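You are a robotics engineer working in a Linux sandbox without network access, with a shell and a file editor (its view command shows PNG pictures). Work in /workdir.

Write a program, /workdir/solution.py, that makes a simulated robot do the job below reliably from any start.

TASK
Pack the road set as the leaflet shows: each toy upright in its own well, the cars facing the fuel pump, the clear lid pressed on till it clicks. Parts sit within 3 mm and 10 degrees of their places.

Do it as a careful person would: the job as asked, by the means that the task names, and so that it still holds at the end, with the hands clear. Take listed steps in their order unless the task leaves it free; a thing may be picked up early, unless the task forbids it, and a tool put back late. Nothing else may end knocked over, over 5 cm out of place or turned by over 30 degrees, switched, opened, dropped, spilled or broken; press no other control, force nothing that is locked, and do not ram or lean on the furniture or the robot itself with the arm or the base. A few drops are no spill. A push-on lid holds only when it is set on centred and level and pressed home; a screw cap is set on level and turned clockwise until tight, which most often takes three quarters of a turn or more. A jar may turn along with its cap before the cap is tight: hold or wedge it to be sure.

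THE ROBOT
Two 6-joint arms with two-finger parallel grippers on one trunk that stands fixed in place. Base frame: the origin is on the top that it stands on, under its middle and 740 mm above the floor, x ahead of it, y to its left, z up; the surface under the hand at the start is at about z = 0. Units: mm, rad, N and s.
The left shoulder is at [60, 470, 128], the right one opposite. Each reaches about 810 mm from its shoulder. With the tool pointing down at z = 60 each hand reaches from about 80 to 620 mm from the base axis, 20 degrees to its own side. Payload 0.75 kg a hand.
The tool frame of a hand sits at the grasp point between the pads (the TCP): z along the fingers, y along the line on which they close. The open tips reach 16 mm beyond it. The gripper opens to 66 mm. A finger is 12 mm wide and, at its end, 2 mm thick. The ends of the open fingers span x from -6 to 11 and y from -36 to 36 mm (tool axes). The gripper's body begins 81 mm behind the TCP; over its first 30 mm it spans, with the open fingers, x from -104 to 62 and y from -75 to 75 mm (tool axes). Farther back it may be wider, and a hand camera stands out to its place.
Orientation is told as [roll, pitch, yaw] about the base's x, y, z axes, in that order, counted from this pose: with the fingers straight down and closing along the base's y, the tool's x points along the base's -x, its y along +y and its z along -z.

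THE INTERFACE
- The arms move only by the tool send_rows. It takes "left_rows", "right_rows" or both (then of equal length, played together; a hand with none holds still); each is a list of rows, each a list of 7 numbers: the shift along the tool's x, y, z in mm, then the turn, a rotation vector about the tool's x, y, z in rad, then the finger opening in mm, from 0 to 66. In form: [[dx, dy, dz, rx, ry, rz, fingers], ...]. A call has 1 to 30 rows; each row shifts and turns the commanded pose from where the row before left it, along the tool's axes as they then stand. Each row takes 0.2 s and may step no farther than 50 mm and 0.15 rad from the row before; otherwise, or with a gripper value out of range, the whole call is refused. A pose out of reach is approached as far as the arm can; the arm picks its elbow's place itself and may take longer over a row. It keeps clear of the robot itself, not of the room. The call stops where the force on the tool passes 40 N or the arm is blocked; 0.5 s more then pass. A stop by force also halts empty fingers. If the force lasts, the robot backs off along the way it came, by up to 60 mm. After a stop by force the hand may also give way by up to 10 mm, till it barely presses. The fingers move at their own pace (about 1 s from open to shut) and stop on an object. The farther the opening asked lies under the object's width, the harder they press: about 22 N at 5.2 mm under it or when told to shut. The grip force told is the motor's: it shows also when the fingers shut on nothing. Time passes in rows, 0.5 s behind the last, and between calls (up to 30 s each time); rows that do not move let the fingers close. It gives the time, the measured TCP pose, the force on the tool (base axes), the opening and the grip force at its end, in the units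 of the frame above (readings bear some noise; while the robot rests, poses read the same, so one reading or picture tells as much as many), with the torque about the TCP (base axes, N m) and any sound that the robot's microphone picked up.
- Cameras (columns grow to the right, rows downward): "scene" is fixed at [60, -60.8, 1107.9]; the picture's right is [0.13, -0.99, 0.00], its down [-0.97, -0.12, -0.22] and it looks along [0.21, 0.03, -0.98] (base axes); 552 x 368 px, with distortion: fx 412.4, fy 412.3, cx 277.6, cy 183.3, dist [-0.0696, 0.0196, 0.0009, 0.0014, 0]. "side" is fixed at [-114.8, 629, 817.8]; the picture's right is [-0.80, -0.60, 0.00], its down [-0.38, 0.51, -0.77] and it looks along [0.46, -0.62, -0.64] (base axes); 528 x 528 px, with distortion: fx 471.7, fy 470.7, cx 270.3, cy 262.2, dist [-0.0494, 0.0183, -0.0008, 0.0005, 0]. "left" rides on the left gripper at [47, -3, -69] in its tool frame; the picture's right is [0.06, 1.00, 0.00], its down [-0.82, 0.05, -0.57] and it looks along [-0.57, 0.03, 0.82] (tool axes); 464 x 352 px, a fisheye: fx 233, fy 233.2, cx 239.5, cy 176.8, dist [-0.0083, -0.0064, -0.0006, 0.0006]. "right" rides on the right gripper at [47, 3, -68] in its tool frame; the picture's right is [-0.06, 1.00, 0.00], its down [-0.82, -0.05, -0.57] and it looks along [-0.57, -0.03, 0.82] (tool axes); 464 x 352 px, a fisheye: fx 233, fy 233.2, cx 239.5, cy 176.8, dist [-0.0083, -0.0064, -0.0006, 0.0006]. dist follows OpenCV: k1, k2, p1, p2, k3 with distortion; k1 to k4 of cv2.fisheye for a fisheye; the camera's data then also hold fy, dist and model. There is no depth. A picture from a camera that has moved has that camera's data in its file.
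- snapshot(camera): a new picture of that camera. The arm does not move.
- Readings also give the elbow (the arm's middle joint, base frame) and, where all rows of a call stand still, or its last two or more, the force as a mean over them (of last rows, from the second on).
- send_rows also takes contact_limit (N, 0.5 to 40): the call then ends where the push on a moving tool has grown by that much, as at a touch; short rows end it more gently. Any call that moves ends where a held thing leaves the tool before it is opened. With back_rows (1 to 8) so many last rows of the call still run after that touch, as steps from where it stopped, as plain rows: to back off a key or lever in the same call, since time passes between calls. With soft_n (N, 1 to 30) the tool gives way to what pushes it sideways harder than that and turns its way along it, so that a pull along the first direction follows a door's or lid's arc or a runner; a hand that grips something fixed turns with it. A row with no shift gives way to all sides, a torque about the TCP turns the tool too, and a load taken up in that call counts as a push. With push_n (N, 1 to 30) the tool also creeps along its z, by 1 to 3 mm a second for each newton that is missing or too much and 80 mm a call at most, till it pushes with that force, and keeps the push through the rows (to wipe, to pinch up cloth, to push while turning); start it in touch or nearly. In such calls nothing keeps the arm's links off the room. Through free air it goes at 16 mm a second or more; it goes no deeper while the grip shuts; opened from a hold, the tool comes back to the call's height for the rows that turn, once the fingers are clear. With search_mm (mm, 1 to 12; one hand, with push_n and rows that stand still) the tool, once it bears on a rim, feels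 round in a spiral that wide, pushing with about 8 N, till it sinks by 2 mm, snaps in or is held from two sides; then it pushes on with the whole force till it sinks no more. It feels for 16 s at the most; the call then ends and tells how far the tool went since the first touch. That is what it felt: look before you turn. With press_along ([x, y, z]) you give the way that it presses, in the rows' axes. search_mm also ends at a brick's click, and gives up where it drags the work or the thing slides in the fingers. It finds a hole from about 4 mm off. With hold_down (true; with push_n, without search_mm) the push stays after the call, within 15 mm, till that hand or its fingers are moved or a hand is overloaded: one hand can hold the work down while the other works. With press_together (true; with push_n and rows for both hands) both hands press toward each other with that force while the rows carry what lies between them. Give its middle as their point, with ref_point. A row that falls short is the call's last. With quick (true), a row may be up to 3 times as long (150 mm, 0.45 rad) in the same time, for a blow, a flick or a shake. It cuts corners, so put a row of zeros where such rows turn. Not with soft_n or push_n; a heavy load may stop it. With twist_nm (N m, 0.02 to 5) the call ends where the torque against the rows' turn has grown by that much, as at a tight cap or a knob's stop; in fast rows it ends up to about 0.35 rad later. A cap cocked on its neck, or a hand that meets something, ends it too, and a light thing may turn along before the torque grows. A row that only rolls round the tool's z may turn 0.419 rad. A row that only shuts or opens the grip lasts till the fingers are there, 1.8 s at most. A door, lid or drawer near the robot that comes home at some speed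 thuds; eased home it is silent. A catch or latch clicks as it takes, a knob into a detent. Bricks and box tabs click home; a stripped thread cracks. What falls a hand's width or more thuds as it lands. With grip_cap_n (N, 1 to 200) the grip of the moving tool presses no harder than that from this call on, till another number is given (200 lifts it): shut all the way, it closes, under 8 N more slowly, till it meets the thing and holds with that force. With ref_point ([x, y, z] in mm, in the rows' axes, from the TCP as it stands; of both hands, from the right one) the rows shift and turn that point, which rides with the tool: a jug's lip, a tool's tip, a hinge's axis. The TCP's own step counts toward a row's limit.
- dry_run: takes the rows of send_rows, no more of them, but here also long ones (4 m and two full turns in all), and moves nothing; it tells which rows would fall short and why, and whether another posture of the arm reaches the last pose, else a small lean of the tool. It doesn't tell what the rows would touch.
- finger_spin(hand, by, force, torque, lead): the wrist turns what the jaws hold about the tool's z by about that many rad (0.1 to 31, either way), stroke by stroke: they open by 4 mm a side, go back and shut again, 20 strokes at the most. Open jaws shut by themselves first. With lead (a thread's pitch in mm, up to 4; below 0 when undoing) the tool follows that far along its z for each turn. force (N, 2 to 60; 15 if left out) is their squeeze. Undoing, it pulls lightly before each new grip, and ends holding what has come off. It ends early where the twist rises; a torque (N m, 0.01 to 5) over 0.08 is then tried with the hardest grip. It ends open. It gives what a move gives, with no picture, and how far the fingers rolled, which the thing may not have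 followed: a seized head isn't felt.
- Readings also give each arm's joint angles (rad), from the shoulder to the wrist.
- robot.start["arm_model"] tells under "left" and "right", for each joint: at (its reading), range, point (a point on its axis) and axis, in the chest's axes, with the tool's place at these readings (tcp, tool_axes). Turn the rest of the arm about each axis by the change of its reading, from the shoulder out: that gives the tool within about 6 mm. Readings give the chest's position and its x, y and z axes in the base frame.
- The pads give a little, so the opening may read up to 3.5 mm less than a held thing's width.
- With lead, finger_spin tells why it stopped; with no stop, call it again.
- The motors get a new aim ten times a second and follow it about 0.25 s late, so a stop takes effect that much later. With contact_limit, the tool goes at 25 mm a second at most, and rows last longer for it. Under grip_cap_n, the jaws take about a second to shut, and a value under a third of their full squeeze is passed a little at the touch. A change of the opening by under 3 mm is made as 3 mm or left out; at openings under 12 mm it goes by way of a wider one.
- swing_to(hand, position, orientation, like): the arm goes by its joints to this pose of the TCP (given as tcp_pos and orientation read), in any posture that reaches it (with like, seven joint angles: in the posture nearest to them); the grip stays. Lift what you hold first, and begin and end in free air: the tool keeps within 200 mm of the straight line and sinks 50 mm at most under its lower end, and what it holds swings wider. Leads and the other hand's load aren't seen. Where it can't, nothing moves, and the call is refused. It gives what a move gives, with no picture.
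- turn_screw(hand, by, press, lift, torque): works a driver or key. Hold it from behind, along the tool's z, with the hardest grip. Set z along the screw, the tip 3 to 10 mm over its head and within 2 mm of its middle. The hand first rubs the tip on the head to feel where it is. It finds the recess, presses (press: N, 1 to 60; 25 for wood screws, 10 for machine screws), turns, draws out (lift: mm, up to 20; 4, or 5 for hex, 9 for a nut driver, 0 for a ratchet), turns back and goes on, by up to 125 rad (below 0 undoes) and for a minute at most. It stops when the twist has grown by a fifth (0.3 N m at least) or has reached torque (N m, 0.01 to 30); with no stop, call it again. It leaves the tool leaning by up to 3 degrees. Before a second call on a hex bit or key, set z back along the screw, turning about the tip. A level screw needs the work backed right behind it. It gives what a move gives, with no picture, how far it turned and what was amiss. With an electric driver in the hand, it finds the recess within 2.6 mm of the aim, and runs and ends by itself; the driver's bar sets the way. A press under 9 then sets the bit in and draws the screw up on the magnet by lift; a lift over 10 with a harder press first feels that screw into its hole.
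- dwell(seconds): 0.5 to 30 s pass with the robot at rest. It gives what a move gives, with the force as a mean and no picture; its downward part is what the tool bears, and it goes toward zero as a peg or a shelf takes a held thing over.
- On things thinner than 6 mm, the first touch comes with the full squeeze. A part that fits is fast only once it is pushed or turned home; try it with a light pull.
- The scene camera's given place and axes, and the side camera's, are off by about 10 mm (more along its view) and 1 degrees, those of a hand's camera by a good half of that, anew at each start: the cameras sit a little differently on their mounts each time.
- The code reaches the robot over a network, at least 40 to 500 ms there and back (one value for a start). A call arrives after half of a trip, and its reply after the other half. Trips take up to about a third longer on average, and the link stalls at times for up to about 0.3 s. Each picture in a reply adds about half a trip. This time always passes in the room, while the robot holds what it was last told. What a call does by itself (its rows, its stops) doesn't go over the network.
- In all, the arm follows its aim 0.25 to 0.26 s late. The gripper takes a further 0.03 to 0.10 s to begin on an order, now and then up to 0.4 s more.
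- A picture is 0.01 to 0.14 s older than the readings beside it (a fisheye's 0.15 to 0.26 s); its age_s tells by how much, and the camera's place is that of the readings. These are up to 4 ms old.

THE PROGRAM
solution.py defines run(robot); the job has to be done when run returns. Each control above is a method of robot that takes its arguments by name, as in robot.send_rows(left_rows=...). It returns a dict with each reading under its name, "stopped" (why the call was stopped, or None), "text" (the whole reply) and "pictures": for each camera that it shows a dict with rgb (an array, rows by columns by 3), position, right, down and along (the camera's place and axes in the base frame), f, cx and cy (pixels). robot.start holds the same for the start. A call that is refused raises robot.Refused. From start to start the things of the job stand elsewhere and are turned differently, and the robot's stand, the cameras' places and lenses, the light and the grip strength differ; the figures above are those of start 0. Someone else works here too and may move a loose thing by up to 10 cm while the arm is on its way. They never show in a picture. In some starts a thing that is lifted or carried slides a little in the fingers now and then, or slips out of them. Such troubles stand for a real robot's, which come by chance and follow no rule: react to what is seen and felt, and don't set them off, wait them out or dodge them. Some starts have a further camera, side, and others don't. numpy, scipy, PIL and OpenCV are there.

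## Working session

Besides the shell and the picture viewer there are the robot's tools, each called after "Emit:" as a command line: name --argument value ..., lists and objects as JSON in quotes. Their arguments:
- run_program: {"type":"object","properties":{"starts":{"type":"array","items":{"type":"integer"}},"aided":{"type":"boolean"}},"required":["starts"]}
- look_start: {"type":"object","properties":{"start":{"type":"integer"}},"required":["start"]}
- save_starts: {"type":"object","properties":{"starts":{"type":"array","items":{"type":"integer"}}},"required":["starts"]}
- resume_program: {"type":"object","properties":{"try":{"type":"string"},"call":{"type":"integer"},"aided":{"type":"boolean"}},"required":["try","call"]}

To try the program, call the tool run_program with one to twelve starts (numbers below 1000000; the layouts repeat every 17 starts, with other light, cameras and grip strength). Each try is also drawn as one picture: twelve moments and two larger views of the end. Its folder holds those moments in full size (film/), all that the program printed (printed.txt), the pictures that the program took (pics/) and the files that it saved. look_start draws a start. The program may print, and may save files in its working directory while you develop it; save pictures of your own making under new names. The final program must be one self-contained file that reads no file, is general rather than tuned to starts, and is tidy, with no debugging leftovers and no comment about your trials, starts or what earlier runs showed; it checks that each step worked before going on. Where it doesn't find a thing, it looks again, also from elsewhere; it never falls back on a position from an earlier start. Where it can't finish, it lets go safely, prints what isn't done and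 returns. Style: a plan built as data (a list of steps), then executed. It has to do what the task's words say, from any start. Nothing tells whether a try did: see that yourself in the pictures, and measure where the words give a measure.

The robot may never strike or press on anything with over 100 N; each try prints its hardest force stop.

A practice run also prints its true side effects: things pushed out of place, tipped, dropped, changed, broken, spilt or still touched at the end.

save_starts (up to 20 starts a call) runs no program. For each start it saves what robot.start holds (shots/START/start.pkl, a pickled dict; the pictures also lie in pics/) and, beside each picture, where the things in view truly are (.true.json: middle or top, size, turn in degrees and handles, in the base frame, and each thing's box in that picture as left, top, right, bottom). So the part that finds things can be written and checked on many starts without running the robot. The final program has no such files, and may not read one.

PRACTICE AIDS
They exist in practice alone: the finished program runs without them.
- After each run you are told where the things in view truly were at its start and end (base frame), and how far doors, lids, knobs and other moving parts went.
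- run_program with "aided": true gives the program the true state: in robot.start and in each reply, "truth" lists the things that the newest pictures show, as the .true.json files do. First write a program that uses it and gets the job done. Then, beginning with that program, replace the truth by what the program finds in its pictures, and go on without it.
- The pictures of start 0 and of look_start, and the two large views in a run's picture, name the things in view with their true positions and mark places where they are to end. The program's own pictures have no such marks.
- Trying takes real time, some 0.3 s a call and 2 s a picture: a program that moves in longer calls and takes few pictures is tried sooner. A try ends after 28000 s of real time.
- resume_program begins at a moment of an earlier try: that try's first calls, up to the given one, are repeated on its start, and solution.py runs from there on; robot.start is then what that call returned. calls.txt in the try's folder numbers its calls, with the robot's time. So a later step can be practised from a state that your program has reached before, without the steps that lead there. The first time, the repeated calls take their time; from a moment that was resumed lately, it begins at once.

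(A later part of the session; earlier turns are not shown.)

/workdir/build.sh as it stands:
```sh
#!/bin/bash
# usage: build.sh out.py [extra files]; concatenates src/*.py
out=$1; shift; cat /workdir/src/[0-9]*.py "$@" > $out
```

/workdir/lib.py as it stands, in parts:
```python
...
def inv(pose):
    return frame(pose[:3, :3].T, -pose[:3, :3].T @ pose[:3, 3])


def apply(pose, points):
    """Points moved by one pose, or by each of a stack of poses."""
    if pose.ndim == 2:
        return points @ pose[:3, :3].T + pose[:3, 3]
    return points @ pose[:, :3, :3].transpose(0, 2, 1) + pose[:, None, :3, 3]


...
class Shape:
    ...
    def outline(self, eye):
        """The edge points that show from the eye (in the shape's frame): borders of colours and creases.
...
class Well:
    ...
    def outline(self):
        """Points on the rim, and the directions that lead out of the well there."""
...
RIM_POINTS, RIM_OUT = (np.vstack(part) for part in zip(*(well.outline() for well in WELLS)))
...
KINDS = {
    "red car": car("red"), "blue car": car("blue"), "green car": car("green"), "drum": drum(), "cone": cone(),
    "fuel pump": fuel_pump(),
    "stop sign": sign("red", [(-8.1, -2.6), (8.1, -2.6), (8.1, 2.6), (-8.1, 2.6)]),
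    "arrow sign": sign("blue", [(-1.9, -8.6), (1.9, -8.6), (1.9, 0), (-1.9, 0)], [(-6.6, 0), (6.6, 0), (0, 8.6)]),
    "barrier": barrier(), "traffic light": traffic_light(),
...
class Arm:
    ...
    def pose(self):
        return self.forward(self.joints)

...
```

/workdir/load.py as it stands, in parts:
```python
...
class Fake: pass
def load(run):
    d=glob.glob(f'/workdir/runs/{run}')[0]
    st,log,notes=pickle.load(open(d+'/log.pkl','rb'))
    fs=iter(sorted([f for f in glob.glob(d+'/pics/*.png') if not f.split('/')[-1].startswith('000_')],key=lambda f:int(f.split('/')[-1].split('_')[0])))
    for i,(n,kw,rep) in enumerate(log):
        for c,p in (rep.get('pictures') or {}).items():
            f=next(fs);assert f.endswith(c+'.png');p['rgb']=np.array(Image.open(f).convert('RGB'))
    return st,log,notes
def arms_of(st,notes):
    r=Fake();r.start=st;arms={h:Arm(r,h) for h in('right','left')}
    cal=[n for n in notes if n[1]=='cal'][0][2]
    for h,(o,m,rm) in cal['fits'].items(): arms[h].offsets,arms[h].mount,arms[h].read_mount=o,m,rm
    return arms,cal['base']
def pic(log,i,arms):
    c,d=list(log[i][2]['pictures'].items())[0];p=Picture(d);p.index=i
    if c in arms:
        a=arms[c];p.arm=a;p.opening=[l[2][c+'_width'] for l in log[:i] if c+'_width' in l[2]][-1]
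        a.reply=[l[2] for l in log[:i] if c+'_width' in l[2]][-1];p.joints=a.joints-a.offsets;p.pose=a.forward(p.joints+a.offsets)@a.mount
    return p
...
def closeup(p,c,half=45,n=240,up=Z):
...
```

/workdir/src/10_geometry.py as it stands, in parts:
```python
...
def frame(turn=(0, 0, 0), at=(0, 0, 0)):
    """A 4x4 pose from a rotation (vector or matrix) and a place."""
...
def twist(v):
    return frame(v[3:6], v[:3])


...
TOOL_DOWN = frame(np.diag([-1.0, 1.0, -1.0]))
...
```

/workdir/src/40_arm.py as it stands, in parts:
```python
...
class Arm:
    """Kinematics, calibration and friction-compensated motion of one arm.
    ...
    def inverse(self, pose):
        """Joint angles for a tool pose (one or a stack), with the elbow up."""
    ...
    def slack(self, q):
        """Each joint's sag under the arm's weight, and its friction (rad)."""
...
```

```bash
cd /workdir && python3 rl.py 008_start20 0 420 | cut -c1-200
```

```text
7 locate {'count': 668, 'share': 1.0}
36 locate {'count': 668, 'share': 1.0}
36 cal misfit 1.3
65 survey [] 0.56
65 PLAN cone right c6.7 well=True w15 ro37 at[397.2 124.1 50.8]
 68 track cone m0.57 [-0.0 0.9 0.0 | -0.5 0.5 -1.9] at[0.8 0.2 0.4 | 0.3 0.1 -0.0] grip 13.2
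 75 held m0.55 [-0.3 -0.1 0.1 | -0.5 2.5 0.2] base n118 1.00 [-0.8 -0.4 0.9 | 0.0 -0.0 -0.1] OFF[-2.8 0.2 38.3 | -1.8 1.6 0.7]
 77 held m0.55 [-0.2 -0.1 -0.1 | 1.0 1.1 0.8] base n122 0.98 [-0.0 0.0 0.2 | 0.0 -0.0 0.1] OFF[-0.2 -2.0 12.8 | -1.2 0.5 -1.5]
 79 held m0.53 [-0.2 0.2 0.4 | 0.1 0.3 0.3] base n119 0.98 [-0.1 -0.2 0.7 | 0.0 0.0 0.1] OFF[0.3 -0.1 12.5 | -1.5 -0.3 -0.3]
   down F[0.0, -2.5, 1.5] lag[-2.9 -0.1 -1.9]
 82 held m0.66 [-6.0 -0.1 10.5 | -0.3 0.1 0.6] base n124 0.95 [-0.0 -0.1 0.8 | 0.0 -0.0 -0.0] OFF[5.2 9.1 3.0 | -1.7 0.4 -0.2]
 84 held m0.55 [-0.1 0.0 1.0 | 0.8 3.5 -1.0] base n129 0.99 [0.2 0.4 1.0 | 0.0 -0.0 -0.1] OFF[5.1 8.0 25.0 | -5.5 1.0 -0.1]
 86 held m0.46 [2.6 0.4 -3.5 | 0.5 4.6 2.2] base n149 0.99 [-0.3 -0.5 0.4 | 0.0 -0.0 0.1] OFF[0.6 -5.9 16.7 | -3.0 2.9 -2.4]
 88 held m0.50 [1.3 -0.3 -3.1 | 0.7 -2.3 1.0] base n143 1.00 [0.5 -0.1 -0.7 | -0.1 -0.1 0.1] OFF[-3.5 -5.1 16.8 | -1.4 0.7 -0.4]
 90 held m0.50 [-0.1 0.2 0.2 | -0.4 -0.7 0.3] base n154 0.99 [-0.3 0.2 0.6 | 0.0 -0.1 -0.1] OFF[-0.6 0.5 20.7 | 1.2 -0.1 0.1]
   down F[0.5, 1.1, 1.2] lag[1.4 -0.8 -0.7]
 93 held m0.53 [-3.1 -0.8 6.5 | 9.3 3.5 9.9] base n143 0.98 [0.0 -0.1 0.4 | 0.0 -0.1 0.1] OFF[4.9 7.2 10.5 | -0.6 1.5 -13.9]
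 95 held m0.49 [0.1 0.6 -0.4 | 5.5 -0.6 0.4] base n128 0.93 [0.7 -0.1 0.5 | 0.0 -0.1 -0.2] OFF[5.5 6.2 29.8 | -1.5 -1.9 -18.3]
 97 held m0.55 [1.3 -0.3 -3.4 | -2.4 -3.2 -2.1] base n179 0.98 [-0.3 -0.1 0.2 | -0.0 -0.0 0.2] OFF[-0.8 -1.4 18.5 | 3.6 -0.4 3.3]
 99 held m0.54 [-0.3 0.1 2.6 | -12.7 6.4 -3.8] base n172 1.00 [0.0 -0.4 0.0 | -0.1 -0.0 -0.3] OFF[-2.1 0.8 18.2 | 0.2 9.3 12.1]
 101 held m0.58 [0.6 0.3 -1.6 | 0.5 -1.8 -1.0] base n144 0.96 [0.1 0.2 0.3 | -0.0 -0.1 0.3] OFF[-2.2 -1.8 16.6 | 4.9 19.7 0.1]
   down F[-0.1, 1.0, 0.8] lag[0.7 -1.2 -2.2]
 104 held m0.56 [0.2 -0.1 -0.7 | -0.6 -1.0 -1.3] base n157 0.98 [-0.1 -0.0 0.4 | -0.0 -0.0 -0.0] OFF[-7.5 2.0 14.6 | 6.9 19.8 2.3]
 106 held m0.59 [1.0 0.0 -2.2 | 0.3 -2.4 -1.5] base n145 1.00 [0.2 0.3 0.7 | -0.0 -0.1 0.0] OFF[-7.5 0.2 36.7 | 8.6 17.5 2.8]
 108 held m0.49 [0.6 -0.0 -1.1 | 0.5 -1.0 -0.8] base n146 0.99 [-0.3 0.1 0.3 | 0.0 -0.0 -0.1] OFF[-2.1 0.7 15.2 | 0.2 -1.5 0.8]
 110 held m0.48 [0.1 0.2 -0.2 | 0.1 -0.6 0.4] base n140 0.98 [0.6 0.3 0.4 | 0.1 -0.1 -0.1] OFF[-0.1 0.9 15.1 | 1.5 -1.2 -1.1]
 112 held m0.52 [0.2 -0.1 -0.4 | -0.2 -0.1 -0.5] base n134 0.96 [-0.2 -0.2 0.3 | -0.0 -0.0 0.1] OFF[-0.8 0.4 14.4 | 0.9 -2.3 0.8]
   down F[-0.8, 0.2, 1.6] lag[-2.7 2.0 -0.4]
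 115 held m0.55 [-3.7 -1.3 7.4 | -2.4 3.2 -2.2] base n127 0.96 [-0.2 -0.1 0.6 | 0.0 -0.0 -0.0] OFF[4.5 7.0 8.5 | -1.7 -0.7 2.8]
 117 held m0.55 [2.9 1.4 -5.6 | 2.1 -2.0 2.0] base n140 1.00 [0.4 0.1 0.7 | 0.1 -0.0 -0.2] OFF[-1.1 1.6 29.0 | -0.4 -1.5 0.3]
 119 held m0.50 [0.5 -0.0 -1.3 | 0.1 -1.6 0.3] base n137 0.91 [-0.0 -0.1 0.4 | 0.1 -0.1 0.1] OFF[5.3 -1.5 17.3 | 2.1 -0.4 -0.9]
 121 held m0.51 [-1.5 -0.6 2.3 | 7.6 -0.8 4.5] base n142 0.91 [0.0 -0.2 0.5 | -0.0 -0.1 0.0] OFF[2.7 1.5 14.8 | 1.8 -2.2 -7.9]
 123 held m0.49 [1.0 0.1 -1.6 | -1.4 -0.3 -1.0] base n151 1.00 [0.0 -0.1 0.6 | 0.0 -0.1 -0.0] OFF[-0.1 0.3 14.4 | -0.7 -8.2 2.0]
   down F[-1.7, 0.3, 4.1] lag[0.5 0.7 4.1]
 126 held m0.52 [-0.5 0.0 0.5 | -1.1 -0.2 -0.6] base n150 0.96 [-0.1 -0.1 0.5 | 0.0 -0.1 -0.1] OFF[2.8 2.0 14.7 | 0.6 -7.5 1.0]
127 trouble {'text': 'the cone would not go into its well'}
 130 held m0.58 [1.2 0.3 -1.0 | -5.1 2.2 -3.8]
133 PLAN cone right c5.5 well=True w15 ro-30 at[399.2 74.8 48.0]
 135 track cone m-0.30 [18.3 3.4 0.0 | 0.0 -0.0 -3.5] at[-1.5 0.3 -0.6 | -0.1 -0.2 0.3] grip 0.0
138 trouble {'text': 'the fingers missed the cone'}
140 PLAN cone right c3.7 well=True w15 ro-0 at[399.1 -50.7 51.6]
 142 track cone m0.73 [-1.0 0.4 -0.1 | 0.1 -0.1 -0.9] at[1.4 -0.7 0.7 | 0.0 -0.2 -0.4] grip 12.9
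 148 held m0.68 [-0.2 -0.1 0.2 | 0.1 1.9 -1.0] base n249 1.00 [0.2 0.8 0.2 | -0.1 -0.1 0.1] OFF[-0.7 -4.1 35.6 | -0.1 1.9 1.3]
 150 held m0.66 [-0.2 0.2 0.2 | 0.6 0.3 0.1] base n216 1.00 [-0.1 0.0 -0.1 | -0.1 -0.1 -0.0] OFF[-0.0 1.8 16.5 | -0.5 0.5 -0.4]
 152 held m0.67 [0.0 0.0 -0.0 | -0.1 0.0 -0.2] base n226 0.99 [0.1 -0.2 0.0 | -0.1 -0.1 0.0] OFF[3.3 -3.2 12.5 | -1.7 -0.4 0.4]
 154 held m0.67 [-0.1 -0.1 -0.0 | 0.1 -0.6 0.1] base n210 1.00 [0.2 0.0 0.1 | -0.0 -0.0 0.0] OFF[0.6 -0.8 11.2 | -1.3 -0.3 -0.1]
   down F[0.0, -0.4, 2.6] lag[-2.6 -1.9 -3.5]
 157 held m0.67 [-1.1 -0.1 0.9 | 0.5 -4.8 -0.3] base n211 1.00 [-0.6 -0.1 0.1 | -0.1 -0.0 0.1] OFF[2.6 0.4 8.5 | -1.6 -4.6 0.0]
160 released {'name': 'cone', 'attempt': 0}
 161 track cone m0.62 [1.8 0.7 -0.1 | -0.0 -0.3 -3.5]
161 PLAN cone right c3.6 well=True w15 ro-0 at[396.5 -90.8 51.6]
 163 track cone m0.81 [1.1 -0.7 -0.1 | 0.1 0.3 4.7] at[0.9 -0.3 1.3 | -0.0 0.3 -0.1] grip 13.5
 169 held m0.63 [-0.3 -0.2 0.8 | 0.6 1.4 -0.0] base n259 0.99 [0.2 0.3 -0.4 | -0.0 -0.0 0.0] OFF[-1.4 2.2 36.5 | -0.4 1.2 -0.1]
 171 held m0.58 [-0.0 0.0 0.0 | -0.2 0.1 -0.1] base n249 0.99 [0.1 -0.6 -0.1 | 0.0 -0.0 0.1] OFF[0.5 -1.2 14.8 | -0.1 0.0 -0.0]
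 173 held m0.58 [-0.3 -0.2 0.4 | 0.6 0.1 0.3] base n256 1.00 [0.0 0.3 -0.4 | 0.0 -0.1 -0.0] OFF[-0.3 0.4 13.3 | -0.3 0.4 -0.2]
   down F[-1.1, -0.2, 6.3] lag[1.7 -2.3 0.3]
 176 held m0.79 [-1.6 0.0 0.7 | -0.2 -2.8 -0.7] base n257 1.00 [-0.2 -0.2 -0.3 | -0.0 -0.0 -0.1] OFF[1.6 0.0 8.9 | -0.3 -2.1 0.5]
179 released {'name': 'cone', 'attempt': 0}
 180 track cone m0.15 [1.5 -8.3 0.0 | 0.0 -0.0 1.6]
180 PLAN stop sign right c4.6 well=True w7 ro-22 at[399.5 32.5 64.2]
 183 track stop sign m0.65 [-0.1 1.3 -0.1 | 0.3 0.1 0.5] at[-2.7 -0.9 0.6 | -0.1 -0.1 -0.0] grip 5.0
 189 held m0.53 [0.3 -0.0 -0.2 | 0.5 0.9 -0.4] base n316 0.99 [0.0 0.4 0.2 | -0.1 -0.0 0.0] OFF[0.7 -3.0 37.3 | -0.4 1.0 0.9]
 191 held m0.49 [-0.1 -0.2 0.0 | 0.2 0.7 -0.2] base n289 1.00 [-0.0 -0.4 -0.0 | -0.1 -0.0 -0.0] OFF[0.5 2.6 15.4 | -0.3 0.3 -0.0]
 193 held m0.49 [0.1 -0.0 0.3 | 0.7 0.9 0.1] base n285 1.00 [-0.0 0.4 0.1 | -0.1 -0.0 -0.0] OFF[1.0 -0.8 12.7 | -1.6 1.0 0.2]
 195 held m0.58 [-0.3 0.3 -0.0 | -0.6 -1.4 -0.6] base n283 0.99 [-0.0 -0.3 -0.0 | -0.1 -0.0 -0.0] OFF[0.3 -1.2 11.7 | -1.1 -0.1 0.5]
   down F[0.4, 0.1, -0.2] lag[-0.0 -1.8 -2.4]
 198 held m0.34 [-0.1 -0.2 0.3 | 0.0 -0.2 -0.0] base n283 1.00 [-0.1 0.2 -0.1 | -0.1 -0.0 0.0] OFF[-1.3 0.1 9.2 | -0.8 0.1 0.1]
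 200 held m0.38 [0.1 -0.0 -0.3 | -0.4 -0.3 0.6] base n308 1.00 [0.1 0.2 0.7 | -0.0 0.0 -0.0] OFF[-1.9 -1.2 32.6 | -0.9 0.1 -0.5]
 202 held m0.36 [0.5 -0.5 0.2 | 1.4 2.7 0.5] base n290 0.99 [-0.1 -0.5 -0.0 | -0.1 -0.0 0.1] OFF[-1.4 0.6 14.0 | -1.2 2.7 -0.3]
 204 held m0.55 [-0.6 0.7 0.0 | -0.9 -1.5 -1.1] base n277 0.98 [-0.1 0.2 0.3 | -0.1 -0.0 -0.0] OFF[1.8 -1.2 10.8 | -0.6 0.4 0.9]
 206 held m0.34 [-0.1 -0.1 0.3 | 0.0 -0.5 -0.4] base n285 0.99 [0.2 0.0 0.1 | -0.1 -0.1 -0.0] OFF[-1.3 0.3 10.6 | -0.4 0.7 0.4]
   down F[0.7, 0.2, 0.5] lag[-1.5 -1.0 -3.4]
 209 held m0.43 [0.2 0.3 0.2 | -0.4 0.6 -0.1] base n283 0.99 [-0.1 -0.0 -0.1 | -0.1 -0.0 -0.0] OFF[-2.1 -0.5 9.0 | -0.4 1.3 0.2]
212 released {'name': 'stop sign', 'attempt': 1}
 213 track stop sign m0.66 [-0.3 0.3 -0.0 | 0.0 -0.0 -0.8]
213 PLAN arrow sign right c4.1 well=True w7 ro-15 at[399.8 -9.8 65.2]
 216 track arrow sign m0.61 [1.0 0.4 0.0 | -0.2 -0.0 1.6] at[0.1 2.0 1.2 | -0.1 -0.0 -0.2] grip 5.0
 223 held m0.50 [0.5 0.2 0.5 | -0.9 6.1 -0.8] base n264 1.00 [0.2 0.0 -0.2 | -0.1 -0.0 0.0] OFF[-2.7 1.4 36.7 | 1.1 6.1 0.9]
 225 held m0.67 [-1.2 -0.3 0.1 | 1.5 -4.7 0.3] base n229 0.98 [-0.0 0.3 0.1 | -0.1 -0.0 -0.0] OFF[3.7 -3.2 14.0 | -1.8 -5.0 -0.1]
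 227 held m0.61 [0.2 0.1 -0.1 | 0.4 -0.2 -0.7] base n222 0.99 [0.1 0.1 0.3 | -0.1 -0.0 -0.0] OFF[2.8 -1.6 12.2 | -1.7 -5.0 0.7]
 229 held m0.62 [-0.1 0.0 0.0 | -0.2 -0.6 0.3] base n216 1.00 [-0.3 -0.0 -0.1 | -0.1 -0.0 0.0] OFF[3.0 0.4 9.7 | -1.2 -5.6 -0.7]
   down F[-0.7, -1.8, 2.9] lag[-1.3 -1.3 -3.9]
 232 held m0.56 [0.3 0.0 0.2 | -0.1 1.5 -0.7] base n214 0.99 [-0.1 -0.2 0.0 | -0.1 -0.0 0.0] OFF[1.6 -1.4 9.5 | -1.3 -3.9 1.1]
 234 held m0.63 [-0.3 0.1 -0.2 | 0.3 -0.5 -0.1] base n267 1.00 [0.7 0.1 0.4 | -0.1 -0.1 0.1] OFF[1.1 -0.6 35.6 | -1.3 -4.1 1.2]
 236 held m0.52 [0.1 -0.1 -0.0 | 0.2 -1.0 0.7] base n227 1.00 [-0.4 -0.2 -0.2 | -0.1 -0.0 -0.0] OFF[0.4 1.5 11.1 | -0.5 -1.0 -1.0]
 238 held m0.59 [0.1 0.3 -0.1 | 0.1 0.1 -0.7] base n220 1.00 [-0.2 -0.0 -0.3 | -0.1 -0.0 0.0] OFF[1.8 -1.0 10.3 | -0.9 -1.2 0.6]
 240 held m0.51 [-0.2 0.0 0.2 | 0.2 -0.0 -0.4] base n226 1.00 [0.2 -0.1 -0.3 | -0.1 -0.0 -0.1] OFF[0.8 -0.1 10.4 | -0.8 -1.1 0.6]
   down F[-1.7, 0.0, -0.1] lag[-0.1 -2.7 -6.7]
 243 held m0.52 [-0.5 -0.2 0.4 | -0.1 -0.0 0.6] base n216 0.99 [0.1 0.0 0.0 | -0.1 -0.0 0.0] OFF[1.6 -1.2 4.6 | -1.2 -0.9 -0.7]
246 released {'name': 'arrow sign', 'attempt': 1}
 247 track arrow sign m0.76 [0.4 -0.3 -0.0 | -0.0 0.0 -3.1]
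247 PLAN barrier right c5.4 well=True w8 ro-30 at[345.5 106.8 52.0]
 250 track barrier m0.85 [0.7 -0.7 -0.0 | -0.0 -0.0 -0.0] at[-0.6 0.3 1.3 | 0.2 -0.0 -0.5] grip 6.9
 257 held m0.52 [-0.7 0.3 -0.4 | 0.3 0.2 -1.5] base n160 0.96 [-0.4 0.5 0.7 | -0.0 -0.0 -0.0] OFF[3.4 0.1 34.1 | 0.5 -0.3 1.5]
 259 held m0.56 [0.4 -0.2 0.5 | -0.4 2.2 0.5] base n133 0.96 [-0.1 -0.3 0.8 | -0.0 -0.0 -0.0] OFF[-2.9 0.1 15.0 | -0.0 2.7 -0.6]
 261 held m0.59 [-0.5 0.0 -0.1 | -0.0 -1.8 -0.0] base n136 0.96 [0.2 0.1 0.7 | -0.0 -0.0 0.0] OFF[1.9 0.5 11.5 | 0.4 -0.0 -0.1]
 263 held m0.54 [1.9 0.0 0.4 | 0.1 -4.0 -0.2] base n136 0.96 [-0.2 0.3 1.0 | -0.0 -0.0 0.0] OFF[0.5 -1.1 11.1 | 0.2 -3.9 0.2]
   down F[0.4, 1.2, 1.3] lag[-0.3 -0.9 -3.4]
 266 held m0.58 [-0.7 -0.2 0.3 | 0.1 -0.2 0.4] base n136 0.96 [-0.2 -0.4 0.9 | -0.0 -0.0 0.0] OFF[-0.1 0.3 9.7 | 0.3 -3.9 -0.2]
 268 held m0.57 [-1.3 0.1 -0.4 | 0.2 3.0 0.2] base n147 0.97 [0.4 0.2 1.0 | -0.0 -0.0 -0.1] OFF[-0.1 -1.1 33.0 | -0.3 -0.9 -0.3]
 270 held m0.55 [1.2 -0.0 0.4 | -0.3 1.2 -0.0] base n145 0.97 [-0.3 0.4 0.7 | -0.0 -0.0 0.2] OFF[-0.5 1.8 16.0 | 0.5 1.6 -0.3]
 272 held m0.58 [0.5 0.1 0.1 | 0.1 -5.3 -0.2] base n144 0.97 [0.2 -0.4 0.8 | -0.0 -0.1 -0.2] OFF[2.4 0.5 14.6 | 0.5 -4.1 0.6]
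 274 held m0.59 [0.6 0.0 -0.0 | 0.3 -1.4 0.1] base n136 0.96 [-0.2 -0.1 0.9 | -0.0 -0.0 0.0] OFF[2.4 -0.8 12.0 | -0.7 -5.7 0.2]
   down F[-0.4, 1.0, 1.2] lag[1.0 -2.7 -2.8]
 277 held m0.57 [-1.0 -0.1 -0.4 | -0.0 2.4 -0.1] base n135 0.96 [-0.1 0.1 1.1 | -0.0 -0.0 -0.0] OFF[0.3 0.9 10.5 | -0.4 -2.7 -0.1]
 279 held m0.58 [-1.1 0.2 -0.9 | -0.1 3.3 0.0] base n146 0.97 [0.6 0.1 1.0 | -0.0 -0.0 0.0] OFF[0.8 1.8 33.7 | -0.2 0.5 -0.3]
 281 held m0.60 [0.5 -0.1 0.3 | -0.3 2.7 0.0] base n136 0.97 [-0.6 -0.3 0.7 | -0.0 0.0 -0.0] OFF[-2.8 -1.0 15.3 | 0.4 3.4 0.0]
 283 held m0.62 [-0.5 0.0 -0.1 | 0.1 -1.7 -0.0] base n133 0.96 [0.2 -0.1 0.7 | -0.0 0.0 -0.1] OFF[2.2 -1.9 11.6 | 0.1 0.5 -0.0]
 285 held m0.59 [1.2 -0.0 1.2 | 0.2 -5.1 -0.0] base n135 0.97 [-0.1 0.7 1.0 | -0.0 0.0 -0.0] OFF[0.5 -0.1 9.5 | 0.3 -4.3 -0.1]
   down F[-0.1, -3.1, 2.1] lag[-0.8 -2.1 -4.4]
 288 held m0.57 [-0.5 -0.1 -0.3 | -0.0 1.1 0.2] base n138 0.97 [-0.1 -0.7 0.9 | -0.0 -0.0 0.0] OFF[-0.5 0.7 9.3 | 0.6 -3.0 -0.1]
 290 held m0.59 [-0.7 0.2 -1.1 | 0.1 3.1 -0.1] base n146 0.97 [0.4 0.4 1.0 | -0.0 -0.0 -0.0] OFF[-0.6 1.0 34.5 | 0.8 0.2 -0.1]
 292 held m0.60 [0.5 -0.1 0.3 | -0.3 2.6 0.0] base n141 0.97 [-0.3 0.2 0.6 | -0.0 -0.0 0.2] OFF[-2.6 1.7 15.6 | 0.0 3.0 -0.3]
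 294 held m0.60 [-0.6 0.0 -0.1 | 0.1 -2.2 -0.2] base n137 0.97 [0.0 -0.4 0.9 | -0.0 -0.0 -0.1] OFF[1.9 -0.8 12.6 | -0.4 -0.0 0.5]
 296 held m0.58 [1.0 -0.1 1.0 | -0.2 -2.9 0.3] base n137 0.97 [-0.1 0.2 0.8 | -0.0 -0.0 -0.0] OFF[-0.1 -0.0 11.4 | -0.5 -2.5 -0.5]
   down F[0.7, 0.1, 0.8] lag[1.2 -2.0 -2.6]
 299 held m0.57 [0.2 0.2 0.4 | 0.6 -1.0 -0.4] base n138 0.96 [0.3 -0.3 0.6 | -0.0 -0.0 -0.0] OFF[-0.2 0.6 8.9 | -0.4 -3.5 0.7]
302 released {'name': 'barrier', 'attempt': 3}
 303 track barrier m0.75 [-0.1 1.3 0.0 | -0.0 0.0 -0.2]
303 PLAN traffic light right c5.5 well=True w15 ro-30 at[345.8 9.2 65.0] at[0.3 -0.8 2.8 | -0.3 -0.0 -0.1] grip 13.9
 313 held m0.65 [-1.0 0.1 0.2 | 0.0 0.5 0.3] base n320 1.00 [0.1 -0.2 0.2 | -0.1 0.0 0.1] OFF[1.5 0.5 34.1 | -0.2 0.3 -0.2]
 315 held m0.66 [-0.3 -0.0 0.5 | 0.2 0.0 -0.4] base n294 1.00 [0.3 -0.5 -0.0 | -0.1 0.0 -0.0] OFF[-0.4 -0.3 16.4 | -0.1 -0.1 0.5]
   down F[0.5, 0.6, 0.5] lag[0.2 0.6 -2.4]
 318 held m0.68 [-0.2 -0.0 0.2 | 0.1 0.0 -0.2] base n283 1.00 [-0.4 0.3 0.1 | -0.1 -0.0 0.0] OFF[-1.0 0.3 5.3 | -0.0 -0.2 0.1]
321 released {'name': 'traffic light', 'attempt': 0}
322 PLAN barrier right c3.6 well=True w8 ro-0 at[345.7 -75.4 55.6]
 324 track barrier m0.93 [0.6 -0.9 -0.2 | 0.0 0.1 0.5] at[-0.5 -0.6 1.9 | 0.1 0.3 -0.1] grip 6.9
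 330 held m0.45 [0.2 -0.2 -0.2 | 1.0 -0.1 -0.1] base n67 0.97 [0.5 0.3 0.1 | 0.0 -0.0 -0.0] OFF[-1.1 0.2 34.9 | -0.8 0.3 0.4]
 332 held m0.73 [0.1 0.1 -0.4 | 0.2 -0.1 0.2] base n58 0.95 [0.0 -0.2 0.0 | -0.0 -0.0 0.1] OFF[0.1 -2.1 17.3 | -0.1 -0.4 -0.3]
 334 held m0.70 [-0.8 -0.1 0.1 | -0.0 -1.6 -0.0] base n49 0.89 [-0.1 0.0 -0.1 | -0.0 -0.0 -0.0] OFF[-0.6 1.4 15.2 | 0.8 -1.5 -0.3]
 336 held m0.70 [0.5 -0.1 0.6 | -0.2 1.5 -0.1] base n53 0.88 [0.0 0.3 0.1 | -0.0 -0.0 -0.1] OFF[0.3 0.1 13.9 | 0.7 -0.5 0.4]
   down F[-0.3, -1.1, 3.4] lag[1.7 -0.9 -0.8]
 339 held m0.78 [0.1 0.1 0.2 | -0.0 0.3 0.3] base n56 0.92 [-0.0 -0.3 -0.0 | -0.0 -0.0 0.0] OFF[1.5 -1.0 10.1 | 0.5 -0.5 -0.6]
 341 held m0.44 [-0.1 -0.1 0.1 | -2.1 -0.1 -1.2] base n68 0.94 [0.0 0.4 0.1 | -0.0 -0.0 -0.1] OFF[0.4 -0.1 30.4 | 2.3 -0.5 0.3]
 343 held m0.61 [0.0 0.0 -0.1 | 1.3 -0.0 0.7] base n62 0.89 [-0.2 -0.5 -0.0 | 0.0 -0.0 0.1] OFF[1.8 0.8 14.8 | -1.4 0.0 -0.1]
 345 held m0.63 [-0.2 0.0 0.5 | 0.1 -0.3 -0.2] base n57 0.92 [0.2 -0.0 0.1 | -0.0 -0.0 0.1] OFF[-0.5 0.5 12.4 | -1.6 0.4 0.0]
 347 held m0.65 [0.1 -0.0 -0.0 | 0.0 0.1 0.0] base n55 0.87 [0.1 0.2 0.1 | -0.0 -0.0 -0.1] OFF[-0.8 0.9 12.2 | -1.6 0.6 0.1]
   down F[-0.7, -1.2, 5.9] lag[-0.2 0.5 -1.3]
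 350 held m0.62 [0.2 -0.0 -0.3 | -0.2 0.2 0.2] base n71 0.91 [-0.1 -0.2 0.1 | -0.0 -0.0 0.1] OFF[1.5 -2.5 10.8 | -2.2 0.3 -0.2]
 352 held m0.58 [-0.1 0.1 0.2 | 0.1 -0.0 -0.2] base n70 0.96 [0.3 0.4 0.6 | -0.0 -0.0 -0.1] OFF[0.8 -1.0 32.7 | -2.1 0.3 0.4]
 354 held m0.68 [0.1 -0.0 -0.3 | -0.1 -0.1 0.1] base n72 0.92 [-0.1 -0.2 -0.2 | -0.0 -0.0 0.0] OFF[0.0 -2.8 14.8 | 0.0 -0.2 -0.5]
 356 held m0.70 [-0.8 -0.1 0.4 | 0.9 -1.6 0.6] base n54 0.89 [-0.4 -0.2 -0.1 | -0.0 -0.0 0.0] OFF[-0.2 -0.3 13.2 | -0.1 -1.5 -0.7]
 358 held m0.63 [0.1 0.0 -0.4 | -0.0 -0.1 0.0] base n53 0.88 [0.1 0.2 -0.1 | -0.0 -0.0 -0.1] OFF[0.3 -0.6 13.1 | -0.1 -1.6 -0.3]
   down F[0.3, 1.0, 1.0] lag[2.2 -1.6 -1.5]
 361 held m0.73 [0.7 0.0 -0.1 | -0.5 1.5 -0.3] base n50 0.86 [0.1 -0.0 0.1 | -0.0 -0.0 0.1] OFF[-0.2 -0.4 9.0 | 0.4 -0.7 0.7]
364 released {'name': 'barrier', 'attempt': 2}
 365 track barrier m0.79 [0.5 0.5 0.0 | -0.0 0.1 0.2]
365 PLAN drum right c8.4 well=True w26 ro-38 at[345.4 51.5 46.6]
 367 track drum m0.72 [-0.1 0.2 0.6 | -1.9 0.1 0.0] at[2.1 -1.6 0.8 | -0.4 0.4 -0.1] grip 24.4
 374 held m0.61 [-0.6 0.4 0.5 | -0.8 0.4 -0.8] base n205 1.00 [-0.3 -0.1 0.0 | -0.0 0.0 0.0] OFF[1.1 -2.5 34.7 | 1.0 0.2 0.7]
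 376 held m0.75 [1.9 -1.4 5.5 | 7.7 13.8 -7.0] base n197 0.99 [0.1 -0.0 0.4 | -0.0 -0.0 0.1] OFF[-8.9 -1.3 13.6 | -1.7 13.8 9.7]
 378 held m0.74 [0.2 0.2 -0.4 | -0.1 -0.5 0.1] base n199 0.99 [0.1 -0.1 0.3 | -0.1 -0.0 0.0] OFF[-4.8 -1.0 9.6 | -2.0 12.2 9.3]
 380 held m0.76 [0.1 0.1 -0.4 | -0.1 -0.3 -0.1] base n198 0.99 [-0.2 -0.0 0.3 | -0.0 -0.0 0.0] OFF[-4.3 -0.8 9.9 | -1.9 11.9 9.4]
   down F[-0.4, -1.0, 5.7] lag[-2.2 0.1 1.0]
 383 held m0.75 [0.0 -0.0 -0.2 | -0.0 -0.2 -0.0] base n199 0.99 [0.1 -0.0 0.3 | -0.0 -0.0 -0.1] OFF[-4.1 -0.6 10.1 | -1.8 11.7 9.4]
 385 held m0.77 [-0.2 -0.3 -0.1 | 0.0 -0.0 -0.1] base n206 1.00 [0.3 0.3 0.4 | -0.0 -0.0 0.0] OFF[-1.8 0.1 26.9 | -1.5 11.2 9.5]
 387 held m0.73 [-0.3 0.6 -0.4 | -0.1 0.0 0.2] base n230 1.00 [0.2 -0.1 -0.6 | -0.1 -0.1 -0.1] OFF[-1.1 0.6 17.0 | 0.0 0.1 -0.0]
 389 held m0.76 [-0.1 -0.0 0.2 | -0.2 -0.0 0.0] base n234 1.00 [-0.5 0.4 0.5 | -0.1 -0.0 0.0] OFF[1.0 -0.9 14.4 | -0.1 -0.4 -0.0]
 391 held m0.68 [-0.0 0.1 0.4 | -0.4 0.2 0.1] base n228 1.00 [0.0 0.1 0.5 | -0.0 -0.0 0.1] OFF[-0.4 0.3 14.0 | 0.5 0.1 -0.4]
   down F[1.1, 1.7, 0.9] lag[-1.1 -0.6 -2.4]
 394 held m0.78 [-0.2 -0.1 1.1 | -0.7 0.7 1.5] base n223 1.00 [-0.4 -0.1 0.5 | -0.1 0.0 -0.0] OFF[-0.7 0.9 7.4 | 0.8 0.8 -1.9]
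397 released {'name': 'drum', 'attempt': 1}
 398 track drum m0.61 [-10.6 2.1 0.0 | -0.0 0.0 -12.4]
398 PLAN drum right c8.4 well=True w26 ro-45 at[346.1 -37.0 45.0]
 400 track drum m0.55 [-0.2 0.3 -1.3 | 1.9 0.1 0.0] at[1.7 -0.8 1.5 | -0.3 -0.2 -0.2] grip 24.8
 406 held m0.51 [-0.6 -1.5 -0.1 | 1.9 3.6 3.6] base n223 0.99 [0.1 -1.3 -0.3 | -0.1 0.0 0.2] OFF[-0.6 1.5 36.2 | 3.9 -3.1 -1.2]
 408 held m0.60 [0.5 -0.0 -1.2 | 0.8 0.2 1.0] base n167 1.00 [0.1 -0.1 -0.2 | -0.1 -0.0 0.0] OFF[-0.7 1.0 16.0 | 1.1 -0.4 -0.2]
 410 held m0.53 [-4.2 0.8 9.0 | -1.1 -2.3 -6.1] base n158 0.99 [-0.0 -0.1 -0.2 | -0.1 -0.0 -0.0] OFF[1.0 -1.4 4.9 | -3.7 2.2 3.5]
 412 held m0.45 [-0.1 -0.1 -0.8 | -0.8 -1.6 0.2] base n161 1.00 [-0.2 -0.0 -0.1 | -0.1 -0.0 0.1] OFF[-0.8 -1.2 4.2 | -4.1 4.1 2.8]
   down F[-0.5, 0.1, -2.3] lag[-3.3 -1.7 -3.2]
 415 held m0.43 [-0.0 -0.6 -2.1 | 2.0 -3.3 1.2] base n159 0.99 [0.1 0.1 -0.2 | -0.1 -0.0 -0.1] OFF[-3.9 2.1 9.2 | -1.4 7.4 3.3]
 417 held m0.50 [1.1 0.1 -1.7 | 0.7 2.6 -1.3] base n198 0.99 [0.5 0.2 -0.4 | -0.1 -0.0 0.0] OFF[-3.0 0.4 33.7 | -2.2 5.0 4.8]
 419 held m0.44 [-5.7 1.4 13.5 | 12.5 0.3 -9.0] base n213 0.98 [-0.3 -0.6 -0.3 | -0.0 -0.0 0.1] OFF[2.8 -6.1 1.8 | 1.6 -0.8 -14.8]
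```

```bash
cd /workdir && python3 -c "
import json
d=json.load(open('shots/1/pics/000_scene.true.json'))
for t in (d if isinstance(d,list) else d.get('things',d)): print(json.dumps(t)[:330])
" | head -30; ls runs/008_start20 runs/008_start20/film | head -40
```

```text
{"name": "road set base", "centre": [354.0, 20.0, 20.0], "size": [290.0, 180.0, 22.0], "yaw": -90.0, "tilt": 0, "foot_top_z": [9.0, 31.0], "box": [209, 168, 317, 267]}
{"name": "traffic cone", "centre": [496.0, -103.0, 31.0], "size": [26.0, 26.0, 44.0], "yaw": -97.0, "tilt": 0, "foot_top_z": [9.0, 53.0], "box": [261, 155, 272, 167]}
{"name": "traffic cone", "centre": [328.0, -360.0, 31.0], "size": [26.0, 26.0, 44.0], "yaw": 1.0, "tilt": 0, "foot_top_z": [9.0, 53.0], "box": [352, 148, 363, 160]}
{"name": "traffic cone", "centre": [466.0, -445.0, 27.0], "size": [26.0, 26.0, 44.0], "yaw": -129.0, "tilt": 21, "foot_top_z": [0.0, 54.0], "box": [343, 106, 353, 120]}
{"name": "traffic cone", "centre": [454.0, -384.0, 31.0], "size": [26.0, 26.0, 44.0], "yaw": -75.0, "tilt": 0, "foot_top_z": [9.0, 53.0], "box": [333, 118, 343, 130]}
{"name": "stop sign", "centre": [442.0, -164.0, 37.0], "size": [25.0, 23.0, 55.0], "yaw": -63.0, "tilt": 0, "foot_top_z": [9.0, 65.0], "box": [288, 153, 295, 166]}
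{"name": "arrow sign", "centre": [423.0, -316.0, 37.0], "size": [25.0, 23.0, 55.0], "yaw": 153.0, "tilt": 0, "foot_top_z": [9.0, 65.0], "box": [325, 132, 333, 145]}
{"name": "road barrier", "centre": [339.0, -194.0, 28.0], "size": [52.0, 18.0, 38.0], "yaw": 77.0, "tilt": 0, "foot_top_z": [9.0, 47.0], "box": [310, 171, 326, 186]}
{"name": "toy drum", "centre": [300.0, -458.0, 13.0], "size": [26.0, 26.0, 38.0], "yaw": -5.0, "tilt": 90, "foot_top_z": [-3.0, 28.0], "box": [378, 138, 391, 150]}
{"name": "road barrier", "centre": [304.0, -295.0, 28.0], "size": [52.0, 18.0, 38.0], "yaw": -84.0, "tilt": 0, "foot_top_z": [9.0, 47.0], "box": [341, 160, 356, 177]}
{"name": "toy drum", "centre": [395.0, -235.0, 28.0], "size": [26.0, 26.0, 38.0], "yaw": -21.0, "tilt": 0, "foot_top_z": [9.0, 47.0], "box": [313, 153, 321, 165]}
{"name": "traffic light", "centre": [357.0, -322.0, 39.0], "size": [21.0, 21.0, 59.0], "yaw": 163.0, "tilt": 0, "foot_top_z": [9.0, 68.0], "box": [339, 144, 349, 159]}
{"name": "little red car", "centre": [169.0, -335.0, 21.0], "size": [58.0, 26.0, 29.0], "yaw": -61.0, "tilt": 20, "foot_top_z": [-2.0, 43.0], "box": [379, 182, 392, 202]}
{"name": "little blue car", "centre": [204.0, -89.0, 24.0], "size": [58.0, 26.0, 29.0], "yaw": -22.0, "tilt": 0, "foot_top_z": [9.0, 38.0], "box": [314, 220, 327, 240]}
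{"name": "little green car", "centre": [186.0, -34.0, 24.0], "size": [58.0, 26.0, 29.0], "yaw": -5.0, "tilt": 0, "foot_top_z": [9.0, 38.0], "box": [302, 236, 319, 256]}
{"name": "fuel pump", "centre": [253.0, -331.0, 37.0], "size": [24.0, 18.0, 55.0], "yaw": 168.0, "tilt": 0, "foot_top_z": [9.0, 64.0], "box": [363, 166, 373, 179]}
runs/008_start20:
calls.txt
film
film.png
log.pkl
pics
printed.txt
solution.py

runs/008_start20/film:
00_0s.png
01_21s.png
02_52s.png
03_84s.png
04_111s.png
05_157s.png
06_195s.png
07_246s.png
08_304s.png
09_403s.png
10_503s.png
11_605s.png
```

```bash
cd /workdir && cat > m1.py <<'E'
from load import *
import sys
# reconstruct aim joints for each call and print joint changes on small moves
def series(run,h):
    st,log,notes=pickle.load(open(glob.glob(f'runs/{run}')[0]+'/log.pkl','rb'))
    r=Fake();r.start=st;a=Arm(r,h);P=None;out=[]
    for i,(n,kw,rep) in enumerate(log):
        if n=='swing_to' and kw['hand']==h:
            P=frame(Rotation.from_euler('xyz',kw['orientation']).as_matrix(),kw['position'])@TOOL_DOWN;path=[a.inverse(P)]
        elif n=='send_rows' and h+'_rows' in kw:
            path=[]
            for row in kw[h+'_rows']:
                P=P@twist(np.array(row[:6]));path.append(a.inverse(P))
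        else: continue
        a.reply=rep
        out.append((i,rep['time'],np.array(path),a.joints,rep['stopped']))
    return a,out
if __name__=='__main__':
    a,out=series(sys.argv[1],sys.argv[2])
    np.set_printoptions(formatter={'float':lambda x:f'{x:6.1f}'},linewidth=200)
    for (i0,t0,p0,q0,_),(i,t,p,q,s) in zip(out,out[1:]):
        if int(sys.argv[3])<=i<=int(sys.argv[4]): print(i,f'{t-t0:4.1f}',f'{len(p):2d}','daim',(p[-1]-p0[-1])*1e3,'dq',(q-q0)*1e3,'err',(q-p[-1]-a.slack(q)[0])*1e3)
E
python3 m1.py 008_start20 right 328 364; python3 m1.py 008_start20 right 146 178
```

```text
328  3.6 15 daim [ 363.6   83.8  -73.8   -6.9   17.8 -1186.0] dq [ 363.4   53.9  -67.9   -6.3   13.6 -1183.2] err [  -5.6   -9.7   11.4    0.6   -2.6    0.1]
330  1.7  4 daim [ -16.7   25.1   39.9   18.7  -50.2   -3.4] dq [ -11.4   26.0   18.4   19.1  -44.0   -9.2] err [  -0.3   -9.0  -10.1    1.1    3.7   -5.7]
332  1.2  2 daim [   0.0    0.0    0.0    7.4    9.3   -6.8] dq [   0.1    1.6    5.1    7.2    7.9   -2.4] err [  -0.2   -7.4   -4.9    1.0    2.3   -1.3]
334  1.3  2 daim [   0.0   -0.0   -0.0   -2.2  -10.6   -4.5] dq [  -0.3    1.0   -0.1    0.9  -10.1   -8.6] err [  -0.5   -6.4   -5.0    4.0    2.7   -5.5]
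336  1.2  2 daim [  -0.0    0.0    0.0   -0.1    1.1   15.4] dq [   0.0    1.1   -1.1   -0.3   -0.1    8.1] err [  -0.5   -5.4   -6.1    3.9    1.5  -12.8]
337  1.4  4 daim [   0.0    8.0   12.3    0.2  -20.9   -1.1] dq [  -0.3    3.5    6.5    1.0  -16.7    3.2] err [  -0.8   -9.9  -12.0    4.7    5.7   -8.5]
339  1.6  4 daim [  -0.0  -49.9  -53.8   -0.6   64.9    1.7] dq [   0.7  -24.7  -29.2   -5.3   53.2    9.4] err [  -0.1   15.5   12.5   -0.1   -6.0   -0.8]
341  1.7  4 daim [  28.8   27.4   68.1  -41.8  -73.4   34.5] dq [  23.7    3.7   49.0  -40.2  -69.1   28.8] err [  -5.2   -8.2   -6.5    1.4   -1.7   -6.5]
343  1.2  2 daim [   0.0    0.0    0.0   -8.9    7.3    1.1] dq [   0.5    1.2    4.6   -9.2    1.9    3.4] err [  -4.7   -7.0   -1.9    1.1   -7.2   -4.2]
345  1.2  2 daim [  -0.0   -0.0   -0.0   -3.1   -7.7    1.4] dq [   0.0   -0.2    1.3    0.3    0.3   -0.1] err [  -4.7   -7.1   -0.7    4.5    0.8   -5.7]
347  1.3  2 daim [   0.0   -0.0   -0.0   -3.6   -5.4    2.7] dq [   0.3    0.2    0.5   -5.2   -9.7    2.5] err [  -4.4   -7.0   -0.2    2.9   -3.6   -5.9]
348  1.2  3 daim [   0.0    6.2    9.4   -0.2  -15.6    0.7] dq [   0.4    3.0    0.2   -1.6  -10.1    0.4] err [  -4.0  -10.3   -9.4    1.5    2.0   -6.2]
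350  1.6  4 daim [  -0.0  -50.0  -53.8    1.9   65.2  -10.2] dq [  -0.6  -25.7  -35.1    3.6   64.5   -8.1] err [  -4.7   14.2    9.1    3.1    1.3   -4.1]
352  1.6  4 daim [ -26.0   53.5   30.2   37.0  -29.4  -18.5] dq [ -20.1   32.0   11.1   35.1  -29.6  -16.6] err [   1.3   -7.7   -9.8    1.3    1.1   -2.2]
354  1.2  2 daim [   0.0    0.0    0.0   10.1   10.7  -12.3] dq [  -0.5    2.3    0.3    9.0   10.3  -10.7] err [   0.8   -5.4   -9.4    0.2    0.6   -0.6]
356  1.2  2 daim [   0.0   -0.0   -0.0    2.8   -3.5  -13.1] dq [   0.4    0.8   -0.0   -1.0   -2.8   -4.3] err [   1.1   -4.6   -9.4   -3.6    1.4    8.2]
358  1.3  2 daim [  -0.0    0.0    0.0    2.7    1.4   -6.6] dq [  -2.0   -1.3    8.6    4.5   -7.0  -18.5] err [  -0.8   -5.8   -0.8   -1.8   -7.0   -3.7]
359  1.4  4 daim [  -0.0    7.2   10.9    0.1  -20.9   -0.2] dq [  -0.3    1.7    5.0    1.8  -14.2    0.1] err [  -1.1  -11.4   -6.7   -0.0   -0.3   -3.5]
361  1.5  3 daim [   0.0    8.6   11.6    0.1  -20.1   -0.2] dq [   0.5    8.0   12.4    0.0  -20.4    1.2] err [  -0.6  -12.0   -5.8   -0.0   -0.5   -2.0]
362  1.2  2 daim [   0.0    0.0    0.0    0.0    0.0    0.0] dq [  -0.7    3.3    0.3    0.5   -0.8   -1.0] err [  -1.3   -8.7   -5.5    0.5   -1.3   -3.0]
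363  1.6  5 daim [  -0.0  -75.7 -107.1   -0.8  143.9    5.0] dq [  -0.6  -49.5  -95.4   -1.8  146.6   -0.2] err [  -1.9   17.6    5.8   -0.5    1.4   -8.2]
146  2.4  9 daim [ 378.5  396.7 -607.1   -0.1  237.0  318.5] dq [ 379.0  372.2 -598.8    2.9  232.9  315.7] err [  -0.8  -19.4   21.8    0.4   -9.1   -6.3]
148  1.9  5 daim [   2.9   46.7   -2.4  -23.4   -8.9   28.1] dq [   0.0   48.5  -23.8  -20.9   -4.4   30.4] err [  -3.7  -17.9    0.5    2.8   -4.6   -3.9]
150  1.2  2 daim [  -0.0    0.0    0.0   11.0    8.9  -16.9] dq [   0.5    3.7    6.8    7.1   15.5  -12.5] err [  -3.2  -14.2    7.3   -1.2    2.1    0.5]
152  1.2  2 daim [   0.0   -0.0   -0.0   -0.7  -20.7   16.5] dq [  -0.1    1.5    1.3   -1.0  -18.3    7.2] err [  -3.2  -12.7    8.6   -1.5    4.4   -8.9]
154  1.2  2 daim [   0.0   -0.0   -0.0    0.7   -2.3   -6.6] dq [  -0.4    2.2   -4.0    1.3   -3.4   -0.5] err [  -3.6  -10.6    4.6   -0.8    3.3   -2.8]
155  1.2  3 daim [   0.0    2.8   10.4   -0.1  -13.3    0.7] dq [  -0.9   -1.1    8.2    0.7  -11.5    0.2] err [  -4.5  -14.5    2.3   -0.0    5.1   -3.4]
157  1.5  3 daim [   0.0    4.7   14.6   -0.1  -19.3    1.1] dq [   0.0    1.2   14.7    0.3  -18.1    0.1] err [  -4.5  -18.0    2.4    0.4    6.3   -4.4]
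158  1.2  2 daim [   0.0    0.0    0.0    0.0    0.0    0.0] dq [   0.1    0.3    5.4    1.0  -17.3    0.2] err [  -4.4  -17.7    7.8    1.4  -11.1   -4.2]
159  1.6  5 daim [   0.0  -50.1 -147.3    0.2  155.2   -7.2] dq [  -0.5  -21.5 -142.8   -1.4  168.1   -1.8] err [  -4.9   11.0   12.2   -0.2    1.8    1.2]
161  7.3 29 daim [  37.9 -665.1 1134.6   14.3 -454.2 -3135.1] dq [  35.7 -677.1 1111.6   13.1 -450.9 -3131.9] err [  -7.1    9.2  -10.0   -1.3    5.0    4.4]
163  1.6  2 daim [   0.0    0.0    0.0    0.0    0.0    0.0] dq [   0.1   -1.1    1.8    0.8   -1.5   -2.2] err [  -7.0    8.1   -8.1   -0.6    3.5    2.2]
164  2.0  7 daim [ -17.6  102.3   77.4    7.3 -157.4  -93.0] dq [  -6.0   87.1   78.8    2.5 -159.5  -91.2] err [   4.6   -7.6   -6.0   -5.4    1.4    4.0]
165  1.4  2 daim [   0.0    0.0    0.0    0.0    0.0    0.0] dq [   0.2    0.2    0.5   -0.9   -1.4   -0.3] err [   4.8   -7.4   -5.5   -6.3    0.0    3.7]
166  1.4  4 daim [   0.0 -101.3  -93.0   -1.5  163.1    4.9] dq [  -2.2  -84.3  -73.1    3.5  157.9   -2.0] err [   2.6   10.2   13.6   -1.3   -5.2   -3.2]
167  3.4 14 daim [ -81.5  517.5 -739.6  -12.7  232.4 -1562.1] dq [ -84.2  502.2 -743.1  -10.3  237.2 -1557.5] err [  -0.2  -13.2    9.5    1.1   -0.4    1.4]
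169  1.9  5 daim [  -0.7   37.8   20.9   16.4  -28.3   -5.2] dq [   0.4   36.8    8.5   16.9  -28.8   -5.6] err [   0.9  -14.6   -2.8    1.7   -0.9    1.1]
171  1.2  2 daim [   0.0    0.0    0.0   -9.1    4.9    3.9] dq [   0.2    1.5    2.0  -10.8   -0.6    0.9] err [   1.2  -13.0   -0.8    0.0   -6.3   -1.8]
173  1.2  2 daim [   0.0   -0.0   -0.0    4.4   -2.6   -6.7] dq [  -0.9    0.7   -0.2    1.6    0.8   -1.2] err [   0.3  -12.3   -1.1   -2.8   -2.9    3.6]
174  1.4  4 daim [   0.0    6.6   11.9    0.1  -19.8   -0.1] dq [   0.6    0.5   10.9   -0.6  -18.5    1.5] err [   0.9  -18.3   -2.0   -3.4   -1.7    5.2]
176  1.4  3 daim [   0.0    7.6   12.1    0.1  -19.7   -0.1] dq [   0.5   -2.1    5.3   -0.8  -13.1    0.5] err [   1.3  -28.0   -8.9   -4.3    5.0    5.8]
177  1.3  2 daim [   0.0    0.0    0.0    0.0    0.0    0.0] dq [  -1.4    8.8   10.9    0.4  -15.5   -0.6] err [  -0.1  -19.2    2.1   -3.9  -10.6    5.3]
178  1.6  5 daim [   0.0  -70.2 -113.6   -0.4  143.7    3.4] dq [  -1.0  -40.8  -98.6   -0.2  148.6    0.1] err [  -1.1   10.3   16.9   -3.7   -5.6    1.9]
```

```bash
cd /workdir && cat > h1.py <<'E'
from load import *
import sys
def held_cases(run):
    st,log,notes=load(run);arms,base=arms_of(st,notes)
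    return st,log,notes,arms
def overlay(p,kind,pose,base,half=50,n=330):
    c=apply(pose,kind.centre)-Z*6
    im,proj=closeup(p,c,half,n,up=-p.pose[:3,1] )
    pts=kind.outline(apply(inv(pose),p.pose[:3,3]))[0]
    for x,y in proj(apply(pose,pts)): cv2.circle(im,(int(x*16),int(y*16)),10,(0,255,0),-1,cv2.LINE_AA,4)
    if base is not None:
        for x,y in proj(apply(base,RIM_POINTS)):
            if abs(x)<1e3 and abs(y)<1e3: cv2.circle(im,(int(x*16),int(y*16)),10,(255,0,255),-1,cv2.LINE_AA,4)
    return im
if __name__=='__main__':
    st,log,notes,arms=held_cases(sys.argv[1]);ims=[]
    for want in map(int,sys.argv[2:]):
        d=[d for i,t,d in notes if i==want and t=='held'][0];b=[d for i,t,d in notes if i==want and t=='base']
        p=pic(log,want-1,arms);im=overlay(p,KINDS[d['name']],d['pose'],b[0]['pose'] if b else None)
        cv2.putText(im,f"{want} m{d['merit']:.2f}",(4,14),0,0.5,(0,0,255),1);ims.append(im)
    while len(ims)%4: ims.append(ims[0]*0)
    cv2.imwrite('v/h.png',np.vstack([np.hstack(ims[i:i+4]) for i in range(0,len(ims),4)]))
E
./build.sh lib.py dev.py && python3 h1.py 008_start20 79 82 173 176 193 198 243 261 336 315 374 410
```

```text
(no output)
```

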